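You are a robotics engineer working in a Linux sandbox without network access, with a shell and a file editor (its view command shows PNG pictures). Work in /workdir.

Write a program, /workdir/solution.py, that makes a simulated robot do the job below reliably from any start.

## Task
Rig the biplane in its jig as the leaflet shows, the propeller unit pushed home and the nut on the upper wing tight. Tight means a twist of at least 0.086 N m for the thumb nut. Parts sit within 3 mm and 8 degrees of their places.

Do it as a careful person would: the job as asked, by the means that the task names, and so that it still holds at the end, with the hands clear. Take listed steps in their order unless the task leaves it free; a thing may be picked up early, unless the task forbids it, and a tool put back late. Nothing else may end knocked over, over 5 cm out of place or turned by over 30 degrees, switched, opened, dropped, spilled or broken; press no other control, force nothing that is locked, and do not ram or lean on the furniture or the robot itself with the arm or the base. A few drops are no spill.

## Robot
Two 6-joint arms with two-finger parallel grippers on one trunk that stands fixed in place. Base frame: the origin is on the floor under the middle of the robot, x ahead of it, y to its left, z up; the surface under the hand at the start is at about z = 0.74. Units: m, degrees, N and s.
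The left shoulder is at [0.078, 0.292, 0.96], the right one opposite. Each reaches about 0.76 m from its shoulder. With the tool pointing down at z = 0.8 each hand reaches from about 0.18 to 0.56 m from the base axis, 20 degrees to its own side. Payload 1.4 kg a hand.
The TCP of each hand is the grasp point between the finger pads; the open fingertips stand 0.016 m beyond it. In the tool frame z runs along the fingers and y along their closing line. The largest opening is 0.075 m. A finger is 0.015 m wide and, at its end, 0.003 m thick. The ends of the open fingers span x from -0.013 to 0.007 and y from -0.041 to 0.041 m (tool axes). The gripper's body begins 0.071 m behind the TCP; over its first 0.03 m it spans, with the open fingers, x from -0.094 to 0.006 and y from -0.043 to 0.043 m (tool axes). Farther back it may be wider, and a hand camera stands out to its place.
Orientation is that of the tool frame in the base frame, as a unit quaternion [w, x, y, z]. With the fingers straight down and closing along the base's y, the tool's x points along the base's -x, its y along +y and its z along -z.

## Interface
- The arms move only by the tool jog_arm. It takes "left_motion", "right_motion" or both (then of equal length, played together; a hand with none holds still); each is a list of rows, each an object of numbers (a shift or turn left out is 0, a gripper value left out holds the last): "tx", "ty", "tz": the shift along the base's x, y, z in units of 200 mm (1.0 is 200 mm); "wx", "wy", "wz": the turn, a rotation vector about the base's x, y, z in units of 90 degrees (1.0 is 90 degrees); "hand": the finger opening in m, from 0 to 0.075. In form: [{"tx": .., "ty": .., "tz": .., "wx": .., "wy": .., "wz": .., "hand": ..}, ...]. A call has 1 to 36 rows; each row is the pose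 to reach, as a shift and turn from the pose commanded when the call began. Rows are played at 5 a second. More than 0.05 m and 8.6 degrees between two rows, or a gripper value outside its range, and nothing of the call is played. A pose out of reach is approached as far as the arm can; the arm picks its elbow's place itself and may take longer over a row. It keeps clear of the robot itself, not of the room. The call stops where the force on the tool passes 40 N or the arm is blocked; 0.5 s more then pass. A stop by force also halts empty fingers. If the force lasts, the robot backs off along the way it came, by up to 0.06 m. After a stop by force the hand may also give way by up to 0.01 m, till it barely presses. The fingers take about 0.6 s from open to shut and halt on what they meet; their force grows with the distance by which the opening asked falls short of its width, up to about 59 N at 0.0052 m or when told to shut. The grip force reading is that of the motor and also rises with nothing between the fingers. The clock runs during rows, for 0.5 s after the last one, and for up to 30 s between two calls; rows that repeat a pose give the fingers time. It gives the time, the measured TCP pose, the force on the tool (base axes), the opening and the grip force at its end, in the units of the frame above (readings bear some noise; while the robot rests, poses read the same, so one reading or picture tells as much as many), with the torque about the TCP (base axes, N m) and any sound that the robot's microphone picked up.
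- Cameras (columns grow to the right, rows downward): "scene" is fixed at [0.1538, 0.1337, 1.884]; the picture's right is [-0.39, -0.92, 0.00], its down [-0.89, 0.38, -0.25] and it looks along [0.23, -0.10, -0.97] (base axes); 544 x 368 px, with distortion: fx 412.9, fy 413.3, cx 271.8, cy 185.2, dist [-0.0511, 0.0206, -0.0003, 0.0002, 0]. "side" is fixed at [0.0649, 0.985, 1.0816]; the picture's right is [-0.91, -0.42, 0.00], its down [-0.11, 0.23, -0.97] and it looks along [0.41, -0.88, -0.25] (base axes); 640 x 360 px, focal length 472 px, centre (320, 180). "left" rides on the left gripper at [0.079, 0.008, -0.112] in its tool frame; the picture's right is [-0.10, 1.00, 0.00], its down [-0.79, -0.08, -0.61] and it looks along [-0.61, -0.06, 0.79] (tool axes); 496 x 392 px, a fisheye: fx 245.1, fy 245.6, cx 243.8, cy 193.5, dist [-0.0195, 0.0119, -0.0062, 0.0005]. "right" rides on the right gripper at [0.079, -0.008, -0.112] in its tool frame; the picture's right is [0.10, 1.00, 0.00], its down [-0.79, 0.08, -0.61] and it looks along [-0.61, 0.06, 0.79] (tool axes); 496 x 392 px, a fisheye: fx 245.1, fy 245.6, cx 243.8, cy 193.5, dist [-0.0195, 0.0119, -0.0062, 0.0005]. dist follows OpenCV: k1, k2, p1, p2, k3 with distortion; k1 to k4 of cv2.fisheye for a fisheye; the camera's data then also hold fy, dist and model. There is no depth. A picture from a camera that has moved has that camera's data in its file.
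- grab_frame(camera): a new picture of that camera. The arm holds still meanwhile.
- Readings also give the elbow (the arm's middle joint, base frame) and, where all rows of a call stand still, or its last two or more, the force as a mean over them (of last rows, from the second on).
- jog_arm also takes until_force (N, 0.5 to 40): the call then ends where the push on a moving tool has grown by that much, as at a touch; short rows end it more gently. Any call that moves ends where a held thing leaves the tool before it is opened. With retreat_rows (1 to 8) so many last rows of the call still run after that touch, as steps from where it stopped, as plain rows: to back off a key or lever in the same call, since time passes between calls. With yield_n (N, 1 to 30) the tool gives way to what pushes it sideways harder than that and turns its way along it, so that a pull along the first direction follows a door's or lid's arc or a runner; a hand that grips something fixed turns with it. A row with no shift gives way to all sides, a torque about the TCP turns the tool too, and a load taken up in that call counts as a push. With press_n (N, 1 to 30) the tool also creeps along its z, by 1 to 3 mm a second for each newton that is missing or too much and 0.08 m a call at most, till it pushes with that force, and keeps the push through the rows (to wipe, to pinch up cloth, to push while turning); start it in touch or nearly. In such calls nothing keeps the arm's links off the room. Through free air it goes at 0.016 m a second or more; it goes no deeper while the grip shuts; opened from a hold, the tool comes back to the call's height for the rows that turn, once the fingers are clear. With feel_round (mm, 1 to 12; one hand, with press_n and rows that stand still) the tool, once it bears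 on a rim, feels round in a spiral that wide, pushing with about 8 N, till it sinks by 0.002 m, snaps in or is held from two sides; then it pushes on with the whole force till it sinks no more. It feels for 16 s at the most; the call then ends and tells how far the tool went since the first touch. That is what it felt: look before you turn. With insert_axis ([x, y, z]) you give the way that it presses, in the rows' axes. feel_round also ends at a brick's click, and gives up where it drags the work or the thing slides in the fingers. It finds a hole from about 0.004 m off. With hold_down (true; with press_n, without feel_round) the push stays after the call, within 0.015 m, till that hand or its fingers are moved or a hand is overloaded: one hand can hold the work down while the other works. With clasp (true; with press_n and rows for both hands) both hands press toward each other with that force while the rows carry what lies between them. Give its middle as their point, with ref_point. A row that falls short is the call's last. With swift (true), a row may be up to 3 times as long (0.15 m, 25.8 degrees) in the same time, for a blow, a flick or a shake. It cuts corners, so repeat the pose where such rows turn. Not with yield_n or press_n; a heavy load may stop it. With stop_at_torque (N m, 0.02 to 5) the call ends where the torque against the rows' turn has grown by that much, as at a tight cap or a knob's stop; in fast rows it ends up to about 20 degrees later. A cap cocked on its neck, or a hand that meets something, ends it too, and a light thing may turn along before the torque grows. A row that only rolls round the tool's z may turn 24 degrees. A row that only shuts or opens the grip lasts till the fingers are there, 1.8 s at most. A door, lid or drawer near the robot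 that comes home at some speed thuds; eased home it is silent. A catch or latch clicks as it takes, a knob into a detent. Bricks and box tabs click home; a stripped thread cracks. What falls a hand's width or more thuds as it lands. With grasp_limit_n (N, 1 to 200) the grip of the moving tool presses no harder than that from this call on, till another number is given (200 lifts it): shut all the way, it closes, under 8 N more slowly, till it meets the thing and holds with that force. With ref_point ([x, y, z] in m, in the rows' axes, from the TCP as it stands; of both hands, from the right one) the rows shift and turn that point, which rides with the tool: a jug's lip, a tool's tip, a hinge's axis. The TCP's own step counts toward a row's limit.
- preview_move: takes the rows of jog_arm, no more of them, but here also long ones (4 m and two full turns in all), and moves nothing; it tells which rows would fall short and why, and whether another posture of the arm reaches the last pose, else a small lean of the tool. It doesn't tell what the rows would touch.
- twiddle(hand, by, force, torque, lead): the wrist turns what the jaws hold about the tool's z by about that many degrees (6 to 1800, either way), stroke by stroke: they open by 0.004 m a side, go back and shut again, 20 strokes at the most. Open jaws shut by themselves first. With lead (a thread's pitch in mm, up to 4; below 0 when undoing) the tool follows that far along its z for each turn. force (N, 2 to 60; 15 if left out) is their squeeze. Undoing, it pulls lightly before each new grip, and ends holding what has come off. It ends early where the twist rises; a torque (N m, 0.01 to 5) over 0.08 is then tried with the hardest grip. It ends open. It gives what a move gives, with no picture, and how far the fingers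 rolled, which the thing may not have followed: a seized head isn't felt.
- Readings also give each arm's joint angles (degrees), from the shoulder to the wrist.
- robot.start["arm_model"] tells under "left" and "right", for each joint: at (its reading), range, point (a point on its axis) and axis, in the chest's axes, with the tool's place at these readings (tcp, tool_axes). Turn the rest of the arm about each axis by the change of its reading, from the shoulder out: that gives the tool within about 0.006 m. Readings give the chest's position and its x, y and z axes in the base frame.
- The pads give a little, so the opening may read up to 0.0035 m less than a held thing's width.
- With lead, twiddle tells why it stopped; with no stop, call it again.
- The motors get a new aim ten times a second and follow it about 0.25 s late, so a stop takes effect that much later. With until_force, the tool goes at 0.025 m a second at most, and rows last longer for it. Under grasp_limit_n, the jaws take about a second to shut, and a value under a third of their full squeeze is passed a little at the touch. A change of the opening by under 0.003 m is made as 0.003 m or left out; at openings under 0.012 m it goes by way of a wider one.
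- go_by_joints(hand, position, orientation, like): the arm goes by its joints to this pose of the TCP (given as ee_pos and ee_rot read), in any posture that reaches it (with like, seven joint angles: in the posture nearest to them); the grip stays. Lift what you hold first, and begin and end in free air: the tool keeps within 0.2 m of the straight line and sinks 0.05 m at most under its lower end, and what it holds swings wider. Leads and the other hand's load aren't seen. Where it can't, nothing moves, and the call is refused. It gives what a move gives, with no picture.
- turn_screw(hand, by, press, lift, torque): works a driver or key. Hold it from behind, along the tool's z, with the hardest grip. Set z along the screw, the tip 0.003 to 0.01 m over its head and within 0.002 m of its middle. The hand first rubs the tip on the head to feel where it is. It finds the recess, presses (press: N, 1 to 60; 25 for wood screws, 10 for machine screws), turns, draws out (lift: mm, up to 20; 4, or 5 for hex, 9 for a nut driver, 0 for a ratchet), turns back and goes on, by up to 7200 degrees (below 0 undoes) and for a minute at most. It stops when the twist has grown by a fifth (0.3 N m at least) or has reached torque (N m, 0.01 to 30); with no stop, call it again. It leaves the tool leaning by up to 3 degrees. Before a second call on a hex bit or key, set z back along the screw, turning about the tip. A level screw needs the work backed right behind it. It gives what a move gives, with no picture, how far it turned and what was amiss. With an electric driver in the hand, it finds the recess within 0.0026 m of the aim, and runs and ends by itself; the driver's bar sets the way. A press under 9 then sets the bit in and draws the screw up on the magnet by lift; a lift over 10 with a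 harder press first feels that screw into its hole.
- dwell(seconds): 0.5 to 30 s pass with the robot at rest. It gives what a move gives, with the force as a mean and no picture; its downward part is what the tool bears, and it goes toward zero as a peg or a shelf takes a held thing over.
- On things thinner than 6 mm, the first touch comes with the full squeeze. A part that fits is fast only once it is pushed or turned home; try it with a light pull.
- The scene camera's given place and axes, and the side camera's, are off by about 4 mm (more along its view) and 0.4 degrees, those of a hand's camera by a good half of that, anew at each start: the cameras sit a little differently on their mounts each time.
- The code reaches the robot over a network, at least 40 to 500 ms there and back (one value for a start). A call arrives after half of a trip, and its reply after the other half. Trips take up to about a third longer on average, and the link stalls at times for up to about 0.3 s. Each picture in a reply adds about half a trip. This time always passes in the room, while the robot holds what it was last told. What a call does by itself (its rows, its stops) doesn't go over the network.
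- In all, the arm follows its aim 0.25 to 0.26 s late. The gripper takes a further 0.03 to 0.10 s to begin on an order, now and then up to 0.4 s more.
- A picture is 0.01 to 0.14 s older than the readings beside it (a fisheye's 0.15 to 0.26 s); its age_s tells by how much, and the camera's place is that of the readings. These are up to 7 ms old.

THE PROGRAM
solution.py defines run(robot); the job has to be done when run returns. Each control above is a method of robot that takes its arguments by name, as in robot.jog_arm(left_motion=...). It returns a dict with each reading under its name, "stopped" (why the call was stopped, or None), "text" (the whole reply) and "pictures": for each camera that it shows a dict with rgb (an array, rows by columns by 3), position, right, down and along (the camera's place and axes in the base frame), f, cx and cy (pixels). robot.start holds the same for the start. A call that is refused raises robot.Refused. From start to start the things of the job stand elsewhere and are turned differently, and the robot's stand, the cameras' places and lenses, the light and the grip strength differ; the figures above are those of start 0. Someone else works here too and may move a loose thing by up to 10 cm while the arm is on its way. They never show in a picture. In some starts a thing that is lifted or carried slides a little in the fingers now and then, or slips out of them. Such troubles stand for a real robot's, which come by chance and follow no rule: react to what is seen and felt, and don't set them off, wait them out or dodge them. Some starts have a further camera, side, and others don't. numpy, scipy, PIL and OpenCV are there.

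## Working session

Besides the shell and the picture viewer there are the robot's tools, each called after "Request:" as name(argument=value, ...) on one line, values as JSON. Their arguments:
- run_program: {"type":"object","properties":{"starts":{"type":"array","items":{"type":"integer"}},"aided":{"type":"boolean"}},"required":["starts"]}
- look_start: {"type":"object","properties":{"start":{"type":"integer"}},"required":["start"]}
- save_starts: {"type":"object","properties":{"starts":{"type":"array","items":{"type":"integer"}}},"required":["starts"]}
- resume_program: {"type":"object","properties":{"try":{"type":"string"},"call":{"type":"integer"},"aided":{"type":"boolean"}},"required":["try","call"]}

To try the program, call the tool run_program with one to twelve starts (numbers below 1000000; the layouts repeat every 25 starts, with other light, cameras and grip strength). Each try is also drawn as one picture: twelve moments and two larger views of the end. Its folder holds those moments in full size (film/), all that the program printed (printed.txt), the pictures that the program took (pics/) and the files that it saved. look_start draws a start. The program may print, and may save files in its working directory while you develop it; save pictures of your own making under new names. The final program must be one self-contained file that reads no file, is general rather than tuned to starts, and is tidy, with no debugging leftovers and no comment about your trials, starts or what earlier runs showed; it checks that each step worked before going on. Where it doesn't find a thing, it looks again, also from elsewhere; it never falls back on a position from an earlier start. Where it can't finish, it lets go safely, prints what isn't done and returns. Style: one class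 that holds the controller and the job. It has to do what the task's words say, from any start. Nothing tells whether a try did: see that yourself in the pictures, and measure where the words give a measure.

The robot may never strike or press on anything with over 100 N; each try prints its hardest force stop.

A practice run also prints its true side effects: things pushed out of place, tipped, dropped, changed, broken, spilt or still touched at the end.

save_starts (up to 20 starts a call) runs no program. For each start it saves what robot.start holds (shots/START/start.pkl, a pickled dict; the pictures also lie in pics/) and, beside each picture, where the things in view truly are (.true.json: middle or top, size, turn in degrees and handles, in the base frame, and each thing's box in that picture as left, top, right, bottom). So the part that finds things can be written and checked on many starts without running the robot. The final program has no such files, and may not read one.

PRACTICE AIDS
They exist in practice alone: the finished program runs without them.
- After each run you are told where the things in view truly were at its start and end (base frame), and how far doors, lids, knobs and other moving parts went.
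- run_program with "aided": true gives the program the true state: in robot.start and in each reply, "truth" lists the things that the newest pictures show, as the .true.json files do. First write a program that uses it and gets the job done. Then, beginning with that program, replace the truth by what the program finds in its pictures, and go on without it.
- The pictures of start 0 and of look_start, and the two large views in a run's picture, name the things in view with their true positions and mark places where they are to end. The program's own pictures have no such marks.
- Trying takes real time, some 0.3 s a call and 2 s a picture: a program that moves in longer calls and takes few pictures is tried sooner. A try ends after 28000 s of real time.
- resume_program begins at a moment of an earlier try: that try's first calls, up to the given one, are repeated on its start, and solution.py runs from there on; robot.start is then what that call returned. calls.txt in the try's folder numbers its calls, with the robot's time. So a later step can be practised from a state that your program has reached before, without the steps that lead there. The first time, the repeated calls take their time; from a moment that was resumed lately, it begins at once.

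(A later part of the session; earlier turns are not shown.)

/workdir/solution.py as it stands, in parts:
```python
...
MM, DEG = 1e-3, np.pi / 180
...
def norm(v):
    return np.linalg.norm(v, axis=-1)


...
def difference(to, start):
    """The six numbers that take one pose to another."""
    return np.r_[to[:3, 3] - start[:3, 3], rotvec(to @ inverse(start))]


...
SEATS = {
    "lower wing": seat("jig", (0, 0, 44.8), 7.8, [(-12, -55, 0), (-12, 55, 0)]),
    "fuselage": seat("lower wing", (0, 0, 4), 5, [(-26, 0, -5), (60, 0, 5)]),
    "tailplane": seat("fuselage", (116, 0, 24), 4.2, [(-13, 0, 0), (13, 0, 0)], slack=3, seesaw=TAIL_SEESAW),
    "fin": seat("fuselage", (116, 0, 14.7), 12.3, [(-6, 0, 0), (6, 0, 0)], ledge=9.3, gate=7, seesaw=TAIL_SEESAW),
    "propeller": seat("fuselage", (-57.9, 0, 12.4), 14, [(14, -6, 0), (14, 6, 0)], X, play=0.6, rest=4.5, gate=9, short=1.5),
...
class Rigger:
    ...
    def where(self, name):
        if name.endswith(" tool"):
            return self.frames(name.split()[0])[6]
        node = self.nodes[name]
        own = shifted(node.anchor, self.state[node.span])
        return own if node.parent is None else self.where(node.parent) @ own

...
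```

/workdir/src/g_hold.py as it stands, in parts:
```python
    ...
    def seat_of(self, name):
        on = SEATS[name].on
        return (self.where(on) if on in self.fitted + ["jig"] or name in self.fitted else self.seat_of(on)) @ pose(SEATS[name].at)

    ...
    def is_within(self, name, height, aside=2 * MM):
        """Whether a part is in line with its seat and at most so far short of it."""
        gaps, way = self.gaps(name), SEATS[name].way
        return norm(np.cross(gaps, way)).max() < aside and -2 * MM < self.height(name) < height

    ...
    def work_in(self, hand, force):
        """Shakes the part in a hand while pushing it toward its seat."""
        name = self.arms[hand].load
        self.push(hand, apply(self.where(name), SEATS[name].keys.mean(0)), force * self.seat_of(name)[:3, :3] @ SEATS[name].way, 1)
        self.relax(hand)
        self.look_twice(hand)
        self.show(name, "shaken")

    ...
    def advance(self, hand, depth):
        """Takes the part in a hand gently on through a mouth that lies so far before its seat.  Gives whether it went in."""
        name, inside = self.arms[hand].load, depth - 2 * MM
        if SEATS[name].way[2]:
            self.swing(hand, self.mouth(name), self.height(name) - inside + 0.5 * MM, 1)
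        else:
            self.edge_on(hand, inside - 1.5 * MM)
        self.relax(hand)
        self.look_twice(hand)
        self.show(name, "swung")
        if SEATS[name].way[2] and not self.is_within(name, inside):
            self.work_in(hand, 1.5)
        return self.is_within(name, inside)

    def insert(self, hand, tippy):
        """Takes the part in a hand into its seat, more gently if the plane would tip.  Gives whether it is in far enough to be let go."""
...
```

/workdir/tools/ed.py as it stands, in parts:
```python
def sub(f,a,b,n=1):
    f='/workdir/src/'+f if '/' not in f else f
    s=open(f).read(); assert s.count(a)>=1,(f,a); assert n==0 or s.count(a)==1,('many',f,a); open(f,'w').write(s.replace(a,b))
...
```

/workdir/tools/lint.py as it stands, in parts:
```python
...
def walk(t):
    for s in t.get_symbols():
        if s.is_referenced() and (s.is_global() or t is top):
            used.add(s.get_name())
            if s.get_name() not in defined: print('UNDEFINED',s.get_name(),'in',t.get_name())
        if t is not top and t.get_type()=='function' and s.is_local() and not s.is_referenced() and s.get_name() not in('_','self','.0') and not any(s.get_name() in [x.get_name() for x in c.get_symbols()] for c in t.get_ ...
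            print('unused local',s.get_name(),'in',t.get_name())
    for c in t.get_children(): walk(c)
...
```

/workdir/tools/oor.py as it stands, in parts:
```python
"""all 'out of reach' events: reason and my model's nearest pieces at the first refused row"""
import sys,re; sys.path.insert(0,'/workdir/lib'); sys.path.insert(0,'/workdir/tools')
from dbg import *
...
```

Request:
run_program(starts=[749,725,730,743,737,774])

```text
start 749: the program ran to its end; ended at 856 s after 378 calls; force stops 0; side effects: none; picture: runs/050_start749/film.png
truly, at the start (base frame, m): lower wing middle [0.395, 0.42, 0.76], turned -90.0 degrees; upper wing middle [0.477, 0.42, 0.757], turned -90.0 degrees; tailplane middle [0.557, 0.42, 0.756], turned -90.0 degrees; fuselage middle [0.396, 0.064, 0.773], turned -153.0 degrees; wing strut middle [0.537, -0.214, 0.775], turned -90.0 degrees; wing strut middle [0.537, -0.25, 0.775], turned -90.0 degrees; wing pylon middle [0.48, -0.11, 0.756], turned 105.0 degrees; tail fin middle [0.542, -0.286, 0.77], turned -90.0 degrees; propeller unit middle [0.473, -0.253, 0.756], turned -71.0 degrees; thumb nut middle [0.649, -0.16, 0.746], turned -149.0 degrees; mailing box lid flap middle [0.3, -0.431, 0.741], turned to 0.0 degrees (shut 90.0, open 0.0); mailing box lid middle [0.3, -0.523, 0.741], turned to 0.0 degrees (shut 90.0, open 0.0); mailing box left lid wing middle [0.191, -0.521, 0.741], turned to 0.0 degrees (shut 90.0, open 0.0); mailing box right lid wing middle [0.409, -0.521, 0.741], turned to 0.0 degrees (shut 90.0, open 0.0); mailing box back wall middle [0.3, -0.62, 0.741], turned to -0.0 degrees (shut 90.0, open 0.0); mailing box left back ear middle [0.181, -0.621, 0.741], turned to 0.0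 degrees (shut 90.0, open 0.0)
truly, at the end (base frame, m): lower wing middle [0.465, 0.115, 0.79], turned -90.0 degrees; upper wing middle [0.477, 0.42, 0.757], turned -90.0 degrees; tailplane middle [0.581, 0.116, 0.814], turned -90.0 degrees; fuselage middle [0.504, 0.115, 0.802], turned -89.0 degrees; wing strut middle [0.537, -0.214, 0.775], turned -90.0 degrees; wing strut middle [0.537, -0.25, 0.775], turned -90.0 degrees; wing pylon middle [0.364, 0.009, 0.751], turned 27.0 degrees; tail fin middle [0.586, 0.116, 0.829], turned -88.0 degrees; propeller unit middle [0.473, -0.253, 0.756], turned -71.0 degrees; thumb nut middle [0.649, -0.16, 0.746], turned -149.0 degrees; biplane leaflet middle [0.706, 0.166, 0.885], turned -91.0 degrees; pendant lamp rocker middle [0.784, 0.387, 1.193], turned to 7.0 degrees (shut -7.0, open 7.0); ceiling lamp rocker middle [0.784, 0.414, 1.193], turned to 7.0 degrees (shut -7.0, open 7.0)
truly, parts that move: mailing box lid flap turns from 90 (shut) to 0 (open) degrees: 0 at the start, 0 to 0 on the way, 0 at the end; mailing box lid turns from 90 (shut) to 0 (open) degrees: 0 at the start, 0 to 0 on the way, 0 at the end; mailing box left lid wing turns from 90 (shut) to 0 (open) degrees: 0 at the start, 0 to 0 on the way, 0 at the end; mailing box right lid wing turns from 90 (shut) to 0 (open) degrees: 0 at the start, 0 to 0 on the way, 0 at the end; mailing box back wall turns from 90 (shut) to 0 (open) degrees: -0 at the start, -0 to -0 on the way, -0 at the end; mailing box left back ear turns from 90 (shut) to 0 (open) degrees: 0 at the start, 0 to 0 on the way, 0 at the end; mailing box right back ear turns from 90 (shut) to 0 (open) degrees: 0 at the start, 0 to 0 on the way, 0 at the end; pendant lamp rocker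 turns from -7 (shut) to 7 (open) degrees: 7 at the start, 7 to 7 on the way, 7 at the end
^^^^^^^^^^^^^^^^^
  File "solution.py", line 2746, in checkpoint
    raise Enough
<run_path>.Enough

start 725: the program ran to its end; ended at 867 s after 462 calls; force stops 0; side effects: none; picture: runs/050_start725/film.png
truly, at the start (base frame, m): lower wing middle [0.395, 0.42, 0.76], turned -90.0 degrees; upper wing middle [0.477, 0.42, 0.757], turned -90.0 degrees; tailplane middle [0.557, 0.42, 0.756], turned -90.0 degrees; fuselage middle [0.513, 0.014, 0.779], turned 15.0 degrees; wing strut middle [0.537, -0.214, 0.775], turned -90.0 degrees; wing strut middle [0.537, -0.25, 0.775], turned -90.0 degrees; wing pylon middle [0.347, 0.034, 0.751], turned -166.0 degrees; tail fin middle [0.542, -0.286, 0.77], turned -90.0 degrees; propeller unit middle [0.411, -0.25, 0.771], turned -90.0 degrees; thumb nut middle [0.596, -0.044, 0.746], turned 96.0 degrees; mailing box lid flap middle [0.3, -0.431, 0.741], turned to 0.0 degrees (shut 90.0, open 0.0); mailing box lid middle [0.3, -0.523, 0.741], turned to 0.0 degrees (shut 90.0, open 0.0); mailing box left lid wing middle [0.191, -0.52, 0.741], turned to 0.0 degrees (shut 90.0, open 0.0); mailing box right lid wing middle [0.409, -0.52, 0.741], turned to 0.0 degrees (shut 90.0, open 0.0); mailing box back wall middle [0.3, -0.62, 0.741], turned to -0.0 degrees (shut 90.0, open 0.0); mailing box left back ear middle [0.181, -0.62, 0.741], turned to 0.0 degrees (shut 90.0, open 0.0)
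truly, at the end (base frame, m): lower wing middle [0.465, 0.115, 0.79], turned -90.0 degrees; upper wing middle [0.477, 0.42, 0.757], turned -90.0 degrees; tailplane middle [0.58, 0.115, 0.814], turned -90.0 degrees; fuselage middle [0.503, 0.115, 0.802], turned -90.0 degrees; wing strut middle [0.537, -0.214, 0.775], turned -90.0 degrees; wing strut middle [0.537, -0.25, 0.775], turned -90.0 degrees; wing pylon middle [0.347, 0.034, 0.751], turned -166.0 degrees; tail fin middle [0.585, 0.115, 0.829], turned -90.0 degrees; propeller unit middle [0.411, -0.25, 0.771], turned -90.0 degrees; thumb nut middle [0.596, -0.044, 0.746], turned 96.0 degrees; biplane leaflet middle [0.713, 0.192, 0.885], turned -90.0 degrees
truly, parts that move: mailing box lid flap turns from 90 (shut) to 0 (open) degrees: 0 at the start, 0 to 0 on the way, 0 at the end; mailing box lid turns from 90 (shut) to 0 (open) degrees: 0 at the start, 0 to 0 on the way, 0 at the end; mailing box left lid wing turns from 90 (shut) to 0 (open) degrees: 0 at the start, 0 to 0 on the way, 0 at the end; mailing box right lid wing turns from 90 (shut) to 0 (open) degrees: 0 at the start, 0 to 0 on the way, 0 at the end; mailing box back wall turns from 90 (shut) to 0 (open) degrees: -0 at the start, -0 to -0 on the way, -0 at the end; mailing box left back ear turns from 90 (shut) to 0 (open) degrees: 0 at the start, 0 to 0 on the way, 0 at the end; mailing box right back ear turns from 90 (shut) to 0 (open) degrees: 0 at the start, 0 to 0 on the way, 0 at the end
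^^^^^^^^^^^^^^^^^
  File "solution.py", line 2746, in checkpoint
    raise Enough
<run_path>.Enough

start 730: the program ran to its end; ended at 876 s after 526 calls; force stops 0; side effects: none; picture: runs/050_start730/film.png
truly, at the start (base frame, m): lower wing middle [0.345, 0.42, 0.76], turned -90.0 degrees; upper wing middle [0.427, 0.42, 0.757], turned -90.0 degrees; tailplane middle [0.507, 0.42, 0.756], turned -90.0 degrees; fuselage middle [0.41, 0.132, 0.778], turned 115.0 degrees; wing strut middle [0.487, -0.214, 0.775], turned -90.0 degrees; wing strut middle [0.487, -0.25, 0.775], turned -90.0 degrees; wing pylon middle [0.564, -0.321, 0.751], turned -32.0 degrees; tail fin middle [0.492, -0.286, 0.77], turned -90.0 degrees; propeller unit middle [0.361, -0.25, 0.771], turned -90.0 degrees; thumb nut middle [0.6, -0.268, 0.746], turned 135.0 degrees; mailing box lid flap middle [0.25, -0.431, 0.741], turned to 0.0 degrees (shut 90.0, open 0.0); mailing box lid middle [0.25, -0.523, 0.741], turned to 0.0 degrees (shut 90.0, open 0.0); mailing box right lid wing middle [0.359, -0.521, 0.741], turned to 0.0 degrees (shut 90.0, open 0.0); mailing box left lid wing middle [0.141, -0.521, 0.741], turned to 0.0 degrees (shut 90.0, open 0.0); mailing box back wall middle [0.25, -0.62, 0.741], turned to -0.0 degrees (shut 90.0, open 0.0); mailing box right back ear middle [0.369, -0.621, 0.741], turned to 0.0 degrees (shut 90.0, open 0.0)
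truly, at the end (base frame, m): lower wing middle [0.415, 0.115, 0.79], turned -90.0 degrees; upper wing middle [0.427, 0.42, 0.757], turned -90.0 degrees; tailplane middle [0.53, 0.115, 0.814], turned -90.0 degrees; fuselage middle [0.453, 0.115, 0.802], turned -90.0 degrees; wing strut middle [0.487, -0.214, 0.775], turned -90.0 degrees; wing strut middle [0.487, -0.25, 0.775], turned -90.0 degrees; wing pylon middle [0.564, -0.321, 0.751], turned -32.0 degrees; tail fin middle [0.535, 0.115, 0.829], turned -90.0 degrees; propeller unit middle [0.361, -0.25, 0.771], turned -90.0 degrees; thumb nut middle [0.6, -0.268, 0.746], turned 135.0 degrees; biplane leaflet middle [0.639, 0.071, 0.885], turned -89.0 degrees
truly, parts that move: mailing box lid flap turns from 90 (shut) to 0 (open) degrees: 0 at the start, 0 to 0 on the way, 0 at the end; mailing box lid turns from 90 (shut) to 0 (open) degrees: 0 at the start, 0 to 0 on the way, 0 at the end; mailing box right lid wing turns from 90 (shut) to 0 (open) degrees: 0 at the start, 0 to 0 on the way, 0 at the end; mailing box left lid wing turns from 90 (shut) to 0 (open) degrees: 0 at the start, 0 to 0 on the way, 0 at the end; mailing box back wall turns from 90 (shut) to 0 (open) degrees: -0 at the start, -0 to -0 on the way, -0 at the end; mailing box right back ear turns from 90 (shut) to 0 (open) degrees: 0 at the start, 0 to 0 on the way, 0 at the end; mailing box left back ear turns from 90 (shut) to 0 (open) degrees: 0 at the start, 0 to 0 on the way, 0 at the end; pendant lamp rocker turns from -7 (shut) to 7 (open) degrees: 7 at the start, 7 to 7 on the way, 7 at the end
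^^^^^^^^^^^^^^^^^
  File "solution.py", line 2746, in checkpoint
    raise Enough
<run_path>.Enough

start 743: the program ran to its end; ended at 587 s after 326 calls; force stops 0; side effects: none; picture: runs/050_start743/film.png
truly, at the start (base frame, m): lower wing middle [0.345, 0.42, 0.76], turned -90.0 degrees; upper wing middle [0.427, 0.42, 0.757], turned -90.0 degrees; tailplane middle [0.507, 0.42, 0.756], turned -90.0 degrees; fuselage middle [0.408, 0.111, 0.78], turned -63.0 degrees; wing strut middle [0.487, -0.214, 0.775], turned -90.0 degrees; wing strut middle [0.487, -0.25, 0.775], turned -90.0 degrees; wing pylon middle [0.662, -0.315, 0.751], turned -169.0 degrees; tail fin middle [0.492, -0.286, 0.77], turned -90.0 degrees; propeller unit middle [0.361, -0.25, 0.771], turned -90.0 degrees; thumb nut middle [0.606, -0.061, 0.746], turned -63.0 degrees; mailing box lid flap middle [0.25, -0.431, 0.741], turned to 0.0 degrees (shut 90.0, open 0.0); mailing box lid middle [0.25, -0.523, 0.741], turned to 0.0 degrees (shut 90.0, open 0.0); mailing box right lid wing middle [0.359, -0.521, 0.741], turned to 0.0 degrees (shut 90.0, open 0.0); mailing box left lid wing middle [0.141, -0.521, 0.741], turned to 0.0 degrees (shut 90.0, open 0.0); mailing box back wall middle [0.25, -0.62, 0.741], turned to -0.0 degrees (shut 90.0, open 0.0); mailing box right back ear middle [0.369, -0.621, 0.741], turned to 0.0 degrees (shut 90.0, open 0.0)
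truly, at the end (base frame, m): lower wing middle [0.415, 0.115, 0.79], turned -90.0 degrees; upper wing middle [0.427, 0.42, 0.757], turned -90.0 degrees; tailplane middle [0.53, 0.116, 0.814], turned -89.0 degrees; fuselage middle [0.453, 0.115, 0.802], turned -89.0 degrees; wing strut middle [0.487, -0.214, 0.775], turned -90.0 degrees; wing strut middle [0.487, -0.25, 0.775], turned -90.0 degrees; wing pylon middle [0.662, -0.315, 0.751], turned -169.0 degrees; tail fin middle [0.535, 0.116, 0.829], turned -89.0 degrees; propeller unit middle [0.361, -0.25, 0.771], turned -90.0 degrees; thumb nut middle [0.606, -0.061, 0.746], turned -63.0 degrees; biplane leaflet middle [0.659, 0.21, 0.885], turned -87.0 degrees
truly, parts that move: mailing box lid flap turns from 90 (shut) to 0 (open) degrees: 0 at the start, 0 to 0 on the way, 0 at the end; mailing box lid turns from 90 (shut) to 0 (open) degrees: 0 at the start, 0 to 0 on the way, 0 at the end; mailing box right lid wing turns from 90 (shut) to 0 (open) degrees: 0 at the start, 0 to 0 on the way, 0 at the end; mailing box left lid wing turns from 90 (shut) to 0 (open) degrees: 0 at the start, 0 to 0 on the way, 0 at the end; mailing box back wall turns from 90 (shut) to 0 (open) degrees: -0 at the start, -0 to -0 on the way, -0 at the end; mailing box right back ear turns from 90 (shut) to 0 (open) degrees: 0 at the start, 0 to 0 on the way, 0 at the end; mailing box left back ear turns from 90 (shut) to 0 (open) degrees: 0 at the start, 0 to 0 on the way, 0 at the end; pendant lamp rocker turns from -7 (shut) to 7 (open) degrees: 7 at the start, 7 to 7 on the way, 7 at the end
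^^^^^^^^^^^^^^^^^
  File "solution.py", line 2746, in checkpoint
    raise Enough
<run_path>.Enough

start 737: the program ran to its end; ended at 665 s after 317 calls; force stops 0; side effects: none; picture: runs/050_start737/film.png
truly, at the start (base frame, m): lower wing middle [0.395, 0.27, 0.76], turned -90.0 degrees; upper wing middle [0.477, 0.27, 0.757], turned -90.0 degrees; tailplane middle [0.557, 0.27, 0.756], turned -90.0 degrees; fuselage middle [0.489, -0.032, 0.798], turned 143.0 degrees; wing strut middle [0.537, -0.364, 0.775], turned -90.0 degrees; wing strut middle [0.537, -0.4, 0.775], turned -90.0 degrees; wing pylon middle [0.659, -0.287, 0.751], turned 58.0 degrees; tail fin middle [0.542, -0.436, 0.77], turned -90.0 degrees; propeller unit middle [0.411, -0.4, 0.771], turned -90.0 degrees; thumb nut middle [0.356, -0.164, 0.746], turned -123.0 degrees; mailing box lid flap middle [0.3, -0.581, 0.741], turned to 0.0 degrees (shut 90.0, open 0.0); mailing box left lid wing middle [0.191, -0.67, 0.741], turned to 0.0 degrees (shut 90.0, open 0.0); mailing box lid middle [0.3, -0.673, 0.741], turned to 0.0 degrees (shut 90.0, open 0.0); mailing box right lid wing middle [0.409, -0.67, 0.741], turned to 0.0 degrees (shut 90.0, open 0.0); mailing box left back ear middle [0.181, -0.77, 0.741], turned to 0.0 degrees (shut 90.0, open 0.0); mailing box back wall middle [0.3, -0.77, 0.741], turned to -0.0 degrees (shut 90.0, open 0.0)
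truly, at the end (base frame, m): lower wing middle [0.465, -0.035, 0.79], turned -90.0 degrees; upper wing middle [0.477, 0.27, 0.757], turned -90.0 degrees; tailplane middle [0.58, -0.035, 0.814], turned -90.0 degrees; fuselage middle [0.503, -0.035, 0.802], turned -90.0 degrees; wing strut middle [0.537, -0.364, 0.775], turned -90.0 degrees; wing strut middle [0.537, -0.4, 0.775], turned -90.0 degrees; wing pylon middle [0.659, -0.287, 0.751], turned 58.0 degrees; tail fin middle [0.585, -0.035, 0.829], turned -90.0 degrees; propeller unit middle [0.411, -0.4, 0.771], turned -90.0 degrees; thumb nut middle [0.356, -0.164, 0.746], turned -123.0 degrees; biplane leaflet middle [0.695, -0.033, 0.885], turned -94.0 degrees
truly, parts that move: mailing box lid flap turns from 90 (shut) to 0 (open) degrees: 0 at the start, 0 to 0 on the way, 0 at the end; mailing box left lid wing turns from 90 (shut) to 0 (open) degrees: 0 at the start, 0 to 0 on the way, 0 at the end; mailing box lid turns from 90 (shut) to 0 (open) degrees: 0 at the start, 0 to 0 on the way, 0 at the end; mailing box right lid wing turns from 90 (shut) to 0 (open) degrees: 0 at the start, 0 to 0 on the way, 0 at the end; mailing box left back ear turns from 90 (shut) to 0 (open) degrees: 0 at the start, 0 to 0 on the way, 0 at the end; mailing box back wall turns from 90 (shut) to 0 (open) degrees: -0 at the start, -0 to -0 on the way, -0 at the end; pendant lamp rocker turns from -7 (shut) to 7 (open) degrees: 7 at the start, 7 to 7 on the way, 7 at the end; mailing box right back ear turns from 90 (shut) to 0 (open) degrees: 0 at the start, 0 to 0 on the way, 0 at the end
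^^^^^^^^^^^^^^^^^
  File "solution.py", line 2746, in checkpoint
    raise Enough
<run_path>.Enough

start 774: the program ran to its end; ended at 801 s after 346 calls; force stops 0; side effects: none; picture: runs/050_start774/film.png
truly, at the start (base frame, m): lower wing middle [0.395, 0.42, 0.76], turned -90.0 degrees; upper wing middle [0.477, 0.42, 0.757], turned -90.0 degrees; tailplane middle [0.557, 0.42, 0.756], turned -90.0 degrees; fuselage middle [0.396, 0.064, 0.773], turned -153.0 degrees; wing strut middle [0.537, -0.214, 0.775], turned -90.0 degrees; wing strut middle [0.537, -0.25, 0.775], turned -90.0 degrees; wing pylon middle [0.48, -0.11, 0.756], turned 105.0 degrees; tail fin middle [0.542, -0.286, 0.77], turned -90.0 degrees; propeller unit middle [0.473, -0.252, 0.756], turned -71.0 degrees; thumb nut middle [0.649, -0.16, 0.746], turned -149.0 degrees; mailing box lid flap middle [0.3, -0.431, 0.741], turned to 0.0 degrees (shut 90.0, open 0.0); mailing box lid middle [0.3, -0.523, 0.741], turned to 0.0 degrees (shut 90.0, open 0.0); mailing box left lid wing middle [0.191, -0.52, 0.741], turned to 0.0 degrees (shut 90.0, open 0.0); mailing box right lid wing middle [0.409, -0.52, 0.741], turned to 0.0 degrees (shut 90.0, open 0.0); mailing box back wall middle [0.3, -0.62, 0.741], turned to -0.0 degrees (shut 90.0, open 0.0); mailing box left back ear middle [0.181, -0.62, 0.741], turned to 0.0 degrees (shut 90.0, open 0.0)
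truly, at the end (base frame, m): lower wing middle [0.465, 0.115, 0.79], turned -90.0 degrees; upper wing middle [0.477, 0.42, 0.757], turned -90.0 degrees; tailplane middle [0.582, 0.115, 0.814], turned -90.0 degrees; fuselage middle [0.504, 0.116, 0.802], turned -90.0 degrees; wing strut middle [0.537, -0.214, 0.775], turned -90.0 degrees; wing strut middle [0.537, -0.25, 0.775], turned -90.0 degrees; wing pylon middle [0.345, -0.241, 0.751], turned -178.0 degrees; tail fin middle [0.586, 0.115, 0.829], turned -90.0 degrees; propeller unit middle [0.473, -0.252, 0.756], turned -71.0 degrees; thumb nut middle [0.649, -0.16, 0.746], turned -149.0 degrees; biplane leaflet middle [0.706, 0.167, 0.885], turned -91.0 degrees; pendant lamp rocker middle [0.783, 0.387, 1.193], turned to 7.0 degrees (shut -7.0, open 7.0)
truly, parts that move: mailing box lid flap turns from 90 (shut) to 0 (open) degrees: 0 at the start, 0 to 0 on the way, 0 at the end; mailing box lid turns from 90 (shut) to 0 (open) degrees: 0 at the start, 0 to 0 on the way, 0 at the end; mailing box left lid wing turns from 90 (shut) to 0 (open) degrees: 0 at the start, 0 to 0 on the way, 0 at the end; mailing box right lid wing turns from 90 (shut) to 0 (open) degrees: 0 at the start, 0 to 0 on the way, 0 at the end; mailing box back wall turns from 90 (shut) to 0 (open) degrees: -0 at the start, -0 to -0 on the way, -0 at the end; mailing box left back ear turns from 90 (shut) to 0 (open) degrees: 0 at the start, 0 to 0 on the way, 0 at the end; mailing box right back ear turns from 90 (shut) to 0 (open) degrees: 0 at the start, 0 to 0 on the way, 0 at the end; pendant lamp rocker turns from -7 (shut) to 7 (open) degrees: 7 at the start, 7 to 7 on the way, 7 at the end
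^^^^^^^^^^^^^^^^^
  File "solution.py", line 2746, in checkpoint
    raise Enough
<run_path>.Enough
```

```bash
cd /workdir/runs; for r in 050_start*; do echo "== $r"; grep '^\[3\] search' $r/log.txt | awk '{printf "%s:%s(%s %s) ", $3,$5,$6 $7,$8}'; echo; grep -E "TROUBLE|STOP|DISPL" $r/log.txt; awk '/plan fin/{f=1} f{print} /MARK fitted fin/{exit}' $r/log.txt | grep -v "nudge\|swing lead\|look \|settle\|miss \|refit\|reseat\|confirm\|drawn" | cut -c1-110; done
```

```text
== 050_start725
fuselage:True([57.5 -138.54) propeller:True([-45.5 -364.48) nut:True([130.19 -159.71) pylon:True([-118.28-79.89 0.01) 
[78] STOP jog_arm stopped in row 8 (left hand): the held thing left the tool; the commanded pose is now the measured one
[79] TROUBLE the lower wing slipped out of the fingers
[325] TROUBLE the tailplane didn't go in
[388] plan fin right seat 7.4 lean 59 61 at [-3.  0. 44.] 3.8s
[401] take fin True width 2.0 force 30.6 off plan [-1.13 -0.01  1.31  0.57  0.52  0.38]
[407] guard 3 0.007 [] []
[407] MARK ready fin clock 806.7 cpu 146 04:42:16
[429]     swung gaps [-0.21 -0.04 10.4  -0.21 -0.18 10.38] rot [ 0.2   0.08 -0.67] doubt 0.36
[434]     shaken gaps [ 1.98 -1.    3.22  1.98 -0.97  3.36] rot [-0.01 -0.65  0.12] doubt 0.81
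[451]     swung gaps [ 0.29  0.08 11.48  0.29  0.02 11.4 ] rot [-0.36  0.41 -0.28] doubt 0.39
[455]     shaken gaps [ 0.81 -1.29  6.1   0.8  -1.29  5.94] rot [-0.87  0.75  0.02] doubt 0.38
[455] MARK entered fin clock 858.5 cpu 152 04:43:26
[458]     lowered gaps [ 1.19 -0.41  0.23  1.19 -0.39  0.28] rot [ 0.16 -0.19  0.09] doubt 0.37
[458] MARK inserted fin clock 861.6 cpu 153 04:43:31
[462] MARK fitted fin clock 866.5 cpu 153 04:43:35
== 050_start730
fuselage:True([30.32 33.63) propeller:True([-44.44 -365.22) nut:True([184.41 -383.28) pylon:True([150.47 -435.67) 
[334] TROUBLE the fin didn't go in
[348]     DISPLACED fuselage gaps [0.3  4.36 3.06 0.34 1.46 2.23] rot [11.26  0.36 -0.68] doubt 0.33
[241] plan fin right seat 1.4 lean 50 52 at [ 1.85  0.   40.73] 1.2s
[252] take fin True width 2.2 force 32.2 off plan [-0.61 -0.64  1.01  0.34  0.17  0.58]
[259] guard 22 0.007 [] []
[259] MARK ready fin clock 504.3 cpu 94 04:37:37
[293]     swung gaps [-0.61 -0.46  9.59 -0.61 -0.47  9.59] rot [-0.21  0.02 -0.03] doubt 0.37
[293] MARK entered fin clock 535.5 cpu 98 04:38:18
[300]     swung gaps [ -1.69  -9.1    8.62  -1.89 -10.75  10.09] rot [ 0.13 -7.11 -7.89] doubt 0.99
[304]     shaken gaps [-0.65 -8.35  8.51 -0.93 -9.97 10.49] rot [ 0.22 -9.51 -7.75] doubt 0.89
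[307]     lowered gaps [ 1.63 -0.74 11.31  1.63 -0.76 11.37] rot [-0.11 -0.28 -0.06] doubt 0.46
[310]     lowered gaps [ 0.93 -1.24 14.75  0.93 -1.25 14.74] rot [-0.19  0.05 -0.06] doubt 0.41
[326]     swung gaps [-1.13 -0.98 11.53 -1.26 -1.19 13.23] rot [ 0.81 -8.18 -0.98] doubt 0.93
[330]     shaken gaps [-3.04 -0.28 12.85 -3.28  0.5  15.1 ] rot [ -0.47 -10.82   3.71] doubt 0.46
[333]     lowered gaps [ 1.99  1.22 13.3   1.99  1.38 13.45] rot [-8.83 -0.76  0.74] doubt 1.43
[334] TROUBLE the fin didn't go in
[334] MARK trouble clock 588.4 cpu 110 04:39:37
[348] inspect fuselage True [ 0.5   3.56 51.69 -0.67  0.35 11.2 ] doubt 0.3
[348]     DISPLACED fuselage gaps [0.3  4.36 3.06 0.34 1.46 2.23] rot [11.26  0.36 -0.68] doubt 0.33
[350] search fuselage left True [ 0.47  3.47 51.93 -0.62  0.33 11.34]
[350] inspect fuselage True [ 0.46  3.47 51.98 -0.63  0.35 11.31] doubt 0.5
[350] plan fuselage left seat 0.3 lean 12 5 at [-23.1    0.    20.99] 3.5s
[352] inspect fuselage True [ 0.47  3.38 51.7  -0.65  0.28 11.24] doubt 0.3
[352] plan fuselage left seat 0.4 lean 13 5 at [14.45  0.   19.44] 3.6s
[368] take fuselage True width 25.3 force 30.9 off plan [ 0.44  0.41 -0.21 -1.4  -0.49 -0.74]
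[375] MARK ready fuselage clock 707.0 cpu 129 04:41:41
[396]     swung gaps [-0.77  0.43  1.79 -0.64  0.3   0.56] rot [1.31 0.82 0.06] doubt 0.29
[396] MARK entered fuselage clock 726.0 cpu 135 04:42:13
[399]     lowered gaps [ 0.03  0.35  0.41  0.08 -0.15  0.02] rot [ 0.31  0.26 -0.3 ] doubt 0.28
[399] MARK inserted fuselage clock 729.1 cpu 136 04:42:19
[403] MARK fitted fuselage clock 734.0 cpu 136 04:42:26
[410] guard 11 0.012 [1.07 1.16 1.28] [5.   5.63 6.42]
[416] guarding at [22.2   1.86 28.  ] way [ 0.55 -0.8  -0.25] [0.69 0.78 0.53 0.03 0.07 0.29]
[416] MARK ready fin clock 769.4 cpu 140 04:42:57
[439]     swung gaps [-1.94 -0.89 13.21 -1.94 -1.11 13.55] rot [-0.01 -1.62 -1.09] doubt 0.56
[443]     shaken gaps [-1.85 -0.64 12.2  -1.89 -0.63 13.14] rot [-0.5  -4.51  0.01] doubt 0.62
[472]     swung gaps [ 1.56  1.31 13.4   1.55  1.43 13.5 ] rot [-0.74 -0.46  0.59] doubt 0.43
[476]     shaken gaps [ 1.74  2.08 11.38  1.62  2.06 13.06] rot [-1.33 -8.05 -0.2 ] doubt 1.05
[511]     swung gaps [-1.26 -0.63  9.75 -1.26 -0.61  9.77] rot [-1.53 -0.09  0.07] doubt 0.47
[511] MARK entered fin clock 854.5 cpu 153 04:44:50
[514]     lowered gaps [-0.23  0.62  6.53 -0.23  0.57  6.61] rot [ 0.01 -0.39 -0.24] doubt 0.47
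[518]     shaken gaps [ 1.11 -0.05 -1.34  1.04  0.13 -0.06] rot [-0.64 -6.13  0.87] doubt 1.07
[521]     lowered gaps [-0.01  0.35  0.92 -0.01  0.31  0.9 ] rot [-0.11  0.06 -0.19] doubt 0.55
[521] MARK inserted fin clock 868.6 cpu 157 04:45:12
[526] MARK fitted fin clock 875.9 cpu 157 04:45:17
== 050_start737
fuselage:True([47.62 33.75) propeller:True([-44.65 -364.72) nut:True([-109.2-129.11 0.01) pylon:True([182.33 -241.99) 
[267] plan fin right seat 0.8 lean 36 39 at [ 5.73  0.   36.56] 0.3s
[277] take fin True width 2.5 force 28.0 off plan [ 0.9   1.04  0.8   0.53 -0.38 -0.08]
[284] guard 154 0.018 [0.66 0.66 0.67] [1.56 1.54 1.52]
[292] guarding at [-47.61   2.66  28.  ] way [ 0.79 -0.12 -0.6 ] [-0.35 -0.56 -0.12  0.08 -0.14  0.09]
[292] MARK ready fin clock 639.9 cpu 107 04:39:07
[309]     swung gaps [-0.52 -0.32  8.66 -0.52 -0.31  8.57] rot [-0.26  0.45  0.08] doubt 0.40
[309] MARK entered fin clock 654.3 cpu 110 04:39:29
[312]     lowered gaps [ 0.02 -0.13  0.42  0.02 -0.13  0.4 ] rot [ 0.04  0.11 -0.  ] doubt 0.39
[312] MARK inserted fin clock 657.5 cpu 110 04:39:34
[317] MARK fitted fin clock 664.6 cpu 111 04:39:39
== 050_start743
fuselage:True([-42.07-22.41 28.42) propeller:True([-44.9 -364.37) nut:True([191.47 -176.54) pylon:True([246.74 -430.84) 
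[273] plan fin right seat 1.4 lean 50 53 at [ 2.84  0.   39.97] 1.2s
[285] take fin True width 2.5 force 29.3 off plan [ 0.59  0.09  0.36  0.97  0.79 -0.18]
[291] guard 20 0.007 [0.87] [1.32]
[299] guarding at [-46.65   2.94  28.  ] way [ 0.14 -0.95 -0.27] [-0.05  0.31  0.22 -0.07 -0.23  0.04]
[299] MARK ready fin clock 563.0 cpu 101 04:38:07
[318]     swung gaps [-0.54 -0.53  9.51 -0.54 -0.53  9.43] rot [-1.34  0.37 -0.  ] doubt 0.55
[318] MARK entered fin clock 576.9 cpu 103 04:38:28
[321]     lowered gaps [-0.03  0.64  0.1  -0.03  0.59  0.15] rot [-0.02 -0.25 -0.26] doubt 0.54
[321] MARK inserted fin clock 579.8 cpu 104 04:38:33
[326] MARK fitted fin clock 586.3 cpu 104 04:38:38
== 050_start749
fuselage:True([-86.6-14.59 26.92) propeller:True([17.45 -364.29) nut:True([184.96 -275.06) pylon:True([5.08 -226.69) 
[314] plan fin right seat 3.0 lean 59 62 at [-2.29  0.   43.91] 2.8s
[326] take fin True width 1.9 force 30.6 off plan [ 0.59 -0.85 -0.24 -0.74  0.21 -0.18]
[332] guard 7 0.007 [] []
[332] MARK ready fin clock 798.9 cpu 124 04:41:05
[363]     swung gaps [-0.16 -0.5   9.23 -0.16 -0.5   9.1 ] rot [-0.68  0.59  0.02] doubt 0.37
[363] MARK entered fin clock 830.7 cpu 129 04:41:41
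[370]     swung gaps [-0.24 -0.19  9.86 -0.26 -0.39 10.5 ] rot [-0.71 -3.09 -1.  ] doubt 0.84
[374]     shaken gaps [ 0.37  0.05 -0.44  0.37  0.08 -0.49] rot [-1.06  0.24  0.14] doubt 0.43
[374] MARK inserted fin clock 848.8 cpu 131 04:42:07
[378] MARK fitted fin clock 855.0 cpu 131 04:42:12
== 050_start774
fuselage:True([-87.47-14.78 26.98) propeller:True([17.93 -363.74) nut:True([184.81 -275.12) pylon:True([15.24 -224.64) 
[298] plan fin right seat 3.0 lean 59 61 at [-2.27  0.   44.  ] 2.9s
[309] take fin True width 2.2 force 30.3 off plan [ 0.21 -0.8   0.73  0.02 -0.05  0.39]
[315] guard 18 0.007 [] []
[315] MARK ready fin clock 758.9 cpu 117 04:40:19
[335]     swung gaps [-0.25  0.38 11.93 -0.26  0.34 11.85] rot [-1.19  0.41 -0.17] doubt 0.37
[339]     shaken gaps [-1.07 -1.44  1.1  -1.07 -1.37  0.78] rot [-1.49  1.54  0.35] doubt 0.36
[339] MARK entered fin clock 789.8 cpu 120 04:40:58
[342]     lowered gaps [ 0.85 -0.53 -0.33  0.85 -0.59 -0.33] rot [ 0.16 -0.02 -0.27] doubt 0.36
[342] MARK inserted fin clock 793.7 cpu 121 04:41:05
[346] MARK fitted fin clock 799.4 cpu 121 04:41:10
```

```bash
cd /workdir; cat > /tmp/e51.py <<'EOF'
import sys; sys.path.insert(0,'/workdir/tools')
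from ed import *
sub('g_hold.py','''        if SEATS[name].way[2] and not self.is_within(name, inside):
            self.work_in(hand, 1.5)
        return self.is_within(name, inside)
''','''        tipped = norm(difference(self.seat_of(name), self.where("jig") @ self.arms[hand].grip.seat)[3:]) > 5.5 * DEG
        if SEATS[name].way[2] and not tipped and not self.is_within(name, inside):
            self.work_in(hand, 1.5)
        return self.is_within(name, inside) or self.is_within(name, inside - 4 * MM, 3 * MM)
''')
EOF
python3 /tmp/e51.py; python3 build.py final; python3 -m py_compile solution.py; python3 tools/lint.py solution.py | grep -v "unused local"; grep -n "log(\|show(\|checkpoint\|traceback\|pickle\|open(\|print(\|import \|time\.\|os\." solution.py; grep -n "def difference" -A4 solution.py; sed -n 1,25p solution.py; awk 'length>150' solution.py | wc -l; grep -n "#" solution.py | cut -c1-170
```

```text
unused globals ['run']
unused methods []
classes ['Rigger'] lines 2520 longest 168
9:import contextlib
10:import itertools
11:from types import SimpleNamespace as Bag
13:import cv2
14:import numpy as np
15:from scipy.optimize import least_squares
16:from scipy.spatial import ConvexHull, cKDTree
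17:from scipy.spatial.transform import Rotation
554:    return np.log(np.maximum(colour, 0) + 12)
698:    radius = int(round(1.25**np.round(np.log(radius / MM) / np.log(1.25)))) if radius >= 0.5 * MM else 0
2498:            print("Not done:", ", ".join([f"{name} not fitted" for name in PARTS if name not in self.fitted] + ["nut not tight"] * (not self.tight) + troubles[-1:]))
91:def difference(to, start):
92-    """The six numbers that take one pose to another."""
93-    return np.r_[to[:3, 3] - start[:3, 3], rotvec(to @ inverse(start))]
94-
95-
"""Rigs the wooden biplane in its jig.

Every thing on the bench has a small model made of convex solids.  One Kalman
filter holds the poses of all things and the errors of both arms and is fed
with the models' edges as found in the pictures.  Grips, views and paths are
planned on a height map, and the soft joints are nudged until a part stands
over its seat.  Lengths are in m and angles in rad, but the models are in mm.
"""
import contextlib
import itertools
from types import SimpleNamespace as Bag

import cv2
import numpy as np
from scipy.optimize import least_squares
from scipy.spatial import ConvexHull, cKDTree
from scipy.spatial.transform import Rotation

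MM, DEG = 1e-3, np.pi / 180
X, Y, Z = np.eye(3)
HANDS = ("left", "right")
OTHER = {"left": "right", "right": "left"}


# ---------------------------------------------------------------- geometry
10
25:# ---------------------------------------------------------------- geometry
113:# -------------------------------------------------------------------- arms
123:# The middle and the half width of the band in which a command doesn't move a joint, and how they grow with each N m of load.
189:# ------------------------------------------------------------------ models
372:# Where shut fingers can push: a place (mm), its normal and how far (degrees) that may be from the push.
460:# ------------------------------------------------------------------ vision
665:# -------------------------------------------------------------- height maps
711:# --------------------------------------------------------------------- kit
713:# Where the things are laid out, in mm from the jig, and how loosely (mm, degrees).
775:# The parts that lie about, those first that are easiest to tell by their paint.
777:# The two parts that carry all others, and the parts that are locked in by a later one.
782:# The nut's seat is where its thread takes; from there it is turned down onto the wing.
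784:# Where the nut is gripped, how far the jaws open round it, and the turn that moves its boss to the other side of its head.
834:    # ---- what is believed
969:    # ---- seeing
1261:    # ---- moving
1496:    # ---- fine moves
1548:    # ---- choosing grips
1780:    # ---- holding
1876:    # ---- pushing
2008:    # ---- fitting
2157:    # ---- the nut
2239:    # ---- taking stock
2309:    # ---- the job
```

```bash
cd /workdir; python3 - <<'EOF'
import ast,sys
src=open('solution.py').read()
t=ast.parse(src)
# locals assigned but never read, per function (nested scopes included)
for f in ast.walk(t):
    if isinstance(f,ast.FunctionDef):
        st={n.id for n in ast.walk(f) if isinstance(n,ast.Name) and isinstance(n.ctx,ast.Store)}
        ld={n.id for n in ast.walk(f) if isinstance(n,ast.Name) and isinstance(n.ctx,ast.Load)}
        args={a.arg for a in f.args.args}-{'self'}
        u=(st|args)-ld-{'_'}
        if u: print(f.name,u)
EOF
python3 -m pyflakes solution.py 2>&1 | head; awk -F'[][]' '$2>=60 && $2<=110' runs/050_start725/log.txt | grep -v "nudge\|swing lead\|look " | cut -c1-150;  awk -F'[][]' '$2>=215 && $2<=330' runs/050_start725/log.txt | grep -v "nudge\|swing lead\|look \|miss \|refit\|reseat" | cut -c1-150
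```

```text
python3.13: No module named pyflakes
[60] search propeller right True [ -44.49 -364.93   30.35   -0.19    0.2     0.17]
[60] inspect propeller True [ -44.52 -364.93   30.3    -0.22    0.13    0.18] doubt 0.8
[60] plan propeller right seat 2.2 lean 36 36 at [-11.42   0.     3.82] 5.6s
[63] search pylon left True [-118.94  -81.47    0.32  104.61   -0.02    0.1 ]
[63] inspect pylon True [-118.76  -81.57   -0.15  104.68   -0.13    0.21] doubt 1.1
[63] plan pylon left seat 1.2 lean 5 2 at [-10.     0.    15.22] 2.0s
[66] search nut right True [ 130.56 -159.88    0.41   46.6     0.58    0.46]
[66] inspect nut True [ 130.48 -159.88    0.41   46.25    2.16    1.37] doubt 1.3
[66] plan nut right seat 2.1 lean 32 35 at [ 0.    0.   10.84] 3.9s
[69] inspect lower wing True [-70.3  304.95  14.83   0.09   0.03   0.05] doubt 0.5
[69] plan lower wing left seat 0.9 lean 10 10 at [0.   0.13 2.  ] 0.4s
[73] settle left True [ 1.41  0.77 -0.31  0.25 -0.22  0.08] in 1
[75] settle left True [-0.07 -0.3  -0.59 -0.05 -0.09 -0.06] in 1
[78] STOP jog_arm stopped in row 8 (left hand): the held thing left the tool; the commanded pose is now the measured one
[79] TROUBLE the lower wing slipped out of the fingers
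[79] MARK trouble clock 241.8 cpu 60 04:32:35
[82] search lower wing left True [-69.28 306.43  14.98   0.67   0.04  -0.08]
[82] inspect lower wing True [-69.28 306.42  15.01   0.67   0.04  -0.08] doubt 0.6
[84] inspect lower wing True [-69.24 306.26  14.9    0.7    0.12  -0.05] doubt 0.4
[84] plan lower wing left seat 0.6 lean 8 8 at [ 0.   68.65  2.  ] 0.3s
[88] settle left True [-0.76  0.21  0.27 -0.15 -0.03 -0.15] in 1
[90] settle left True [-0.58 -0.14  0.46 -0.17  0.04  0.11] in 1
[94] drawn lower wing [ 0.  0. 25.] mouth [0. 0. 0.] level True
[94] take lower wing True width 51.0 force 27.2 off plan [ 0.49 -0.06  0.15 -0.14  0.14 -0.46]
[100] MARK ready lower wing clock 291.3 cpu 66 04:33:24
[102]     miss 7.35 gaps [-3.76 -0.84 20.58 -2.29 -0.86 19.48] rot [-0.57  0.15 -0.77] doubt 0.55
[108]     miss 7.49 gaps [-5.65 -0.57 15.16 -4.18 -0.58 14.42] rot [-0.38  0.84 -0.77] doubt 0.54
[217] settle right True [-0.31 -0.45 -0.51 -0.36 -0.22 -0.35] in 2
[223] take tailplane True width 2.2 force 30.7 off plan [-1.16  0.31 -0.34 -0.08  0.25 -0.58]
[223] plan tailplane left seat 4.2 lean 115 89 at [ 1.63 38.04  1.5 ] 2.9s
[232] settle left True [ 0.91 -0.73  0.22 -0.05 -0.26  0.02] in 1
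[234] settle left True [ 0.53 -0.73  0.54 -0.13 -0.32 -0.17] in 1
[240] take tailplane True width 2.2 force 31.2 off plan [ 0.37 -0.66  0.22 -0.02 -0.04 -0.08]
[250] guard 1533 0.018 [0.64 0.66 0.66] [1.45 1.54 1.56]
[255] settle right True [0.4  0.34 0.92 0.12 0.19 0.02] in 1
[258] settle right True [-0.57  0.33  0.28 -0.5  -0.83  0.6 ] in 2
[258] guarding at [-46.02  -2.49  28.  ] way [-0.22  0.64 -0.73] [ 0.57 -0.33 -0.28  0.5   0.83 -0.6 ]
[258] MARK ready tailplane clock 583.1 cpu 111 04:38:19
[270]     ABORT level 0 upset 1 belied 0 0 gaps [-3.43 -1.2   4.   -3.43 -1.12  4.06] rot [ 1.95 -0.13  0.18] doubt 0.62
[281]     ABORT level 0 upset 1 belied 0 0 gaps [-2.53 -1.27  4.63 -2.54 -1.4   4.61] rot [ 1.37  0.04 -0.29] doubt 0.60
[311]     swung gaps [-0.74  0.54  2.96 -0.75  0.51  2.06] rot [ 0.78  1.99 -0.08] doubt 0.38
[315]     shaken gaps [-0.62  0.37  0.26 -0.62  0.49  0.07] rot [0.9  0.41 0.26] doubt 0.60
[315] MARK entered tailplane clock 637.0 cpu 121 04:39:36
[319]     lowered gaps [0.09 0.21 2.98 0.08 0.25 2.38] rot [0.69 1.33 0.08] doubt 0.47
[321] drawn tailplane [ 0.   -0.02  5.  ] mouth [ 0.05 -0.23  0.19] level True
[323] drawn tailplane [ 0.01 -0.05 15.  ] mouth [ 0.12 -0.33 -0.21] level True
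[325] TROUBLE the tailplane didn't go in
[325] MARK trouble clock 650.0 cpu 123 04:39:52
[325] travel left False [ 25. -25.  30.  80.   0.   0.] 1.7s
[329] travel left False [ 25. -25.  30.  80.   0.   0.] 1.3s
[329] travel left False [ 25. -25.  30.  80.   0.   0.] 1.1s
[329]     confirm fuselage gaps [ 0.8   0.08 -0.46  0.79  0.42 -0.4 ] rot [ 0.3  -0.04  0.26] doubt 0.32
[329]     confirm lower wing gaps [-0.14 -0.13 -0.09 -0.09 -0.13 -0.11] rot [-0.01 -0.01 -0.02] doubt 0.40
```

```bash
cd /workdir; head -c 1500 runs/050_start725/calls.txt; echo; ls runs/050_start725/pics | head -6; ls runs/050_start725/pics | wc -l; cat runs/050_start725/pics/$(ls runs/050_start725/pics | grep json | sed -n 10p); df -h /workdir | tail -1; du -sh runs
```

```text
1 1.6 s go_by_joints
2 2.8 s go_by_joints
3 2.9 s grab_frame
4 6.4 s grab_frame
5 7.2 s grab_frame
6 8.4 s dwell
7 8.5 s grab_frame
8 13.2 s jog_arm
9 13.3 s grab_frame
10 20.0 s jog_arm
11 20.1 s grab_frame
12 21.3 s dwell
13 25.9 s jog_arm
14 26.0 s grab_frame
15 31.8 s jog_arm
16 31.9 s grab_frame
17 40.3 s jog_arm
18 49.2 s jog_arm
19 51.3 s jog_arm
20 51.4 s grab_frame
21 57.4 s jog_arm
22 57.5 s grab_frame
23 61.6 s jog_arm
24 61.7 s grab_frame
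25 66.3 s jog_arm
26 66.4 s grab_frame
27 71.2 s jog_arm
28 79.8 s jog_arm
29 79.9 s grab_frame
30 88.0 s jog_arm
31 88.1 s grab_frame
32 89.3 s dwell
33 111.2 s jog_arm
34 112.0 s jog_arm
35 113.6 s jog_arm
36 121.1 s jog_arm
37 121.2 s grab_frame
38 123.4 s jog_arm
39 123.5 s grab_frame
40 125.8 s jog_arm
41 126.9 s jog_arm
42 127.0 s grab_frame
43 130.2 s jog_arm
44 132.5 s jog_arm
45 132.6 s grab_frame
46 140.6 s jog_arm
47 140.7 s grab_frame
48 143.2 s jog_arm
49 144.2 s jog_arm
50 145.2 s jog_arm
51 146.4 s jog_arm
52 149.1 s jog_arm
53 149.2 s grab_frame
54 151.4 s jog_arm
55 152.8 s jog_arm
56 158.7 s jog_arm
57 158.8 s grab_frame
58 160.0 s dwell
59 168.7 s jog_arm
60 168.8 s grab_frame
61 183.3 s jog_arm
62 188.8 s jog_arm
63 188.9 s grab_frame
64 197.0 s jog_arm
65 203.8 s jog_arm
66 203.9 s grab_frame
67 215.8 s jog_arm
68 223.0 s jog_arm
69 223.1 s grab_frame
70 225.1 s jog_arm
71 230.4 s jog_arm
72 230.5 s grab_frame
73 233.0 s jog_arm
74 233.1 s grab_frame
75 235.4 s jog_arm
76 235.5 s grab_frame
77 238.7 s jog_arm
000_left.json
000_left.png
000_right.json
000_right.png
000_scene.json
000_scene.png
402
{"position": [0.3829, 0.129, 0.82], "right": [-0.7542, 0.6009, 0.2646], "down": [0.128, -0.2608, 0.9569], "along": [0.6441, 0.7556, 0.1198], "f": 245.1, "cx": 243.8, "cy": 193.5, "fy": 245.6, "dist": [-0.0195, 0.0119, -0.0062, 0.0005], "model": "fisheye", "age_s": 0.188}/dev/vda        252G   38G   44G  47% /
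37G	runs
```

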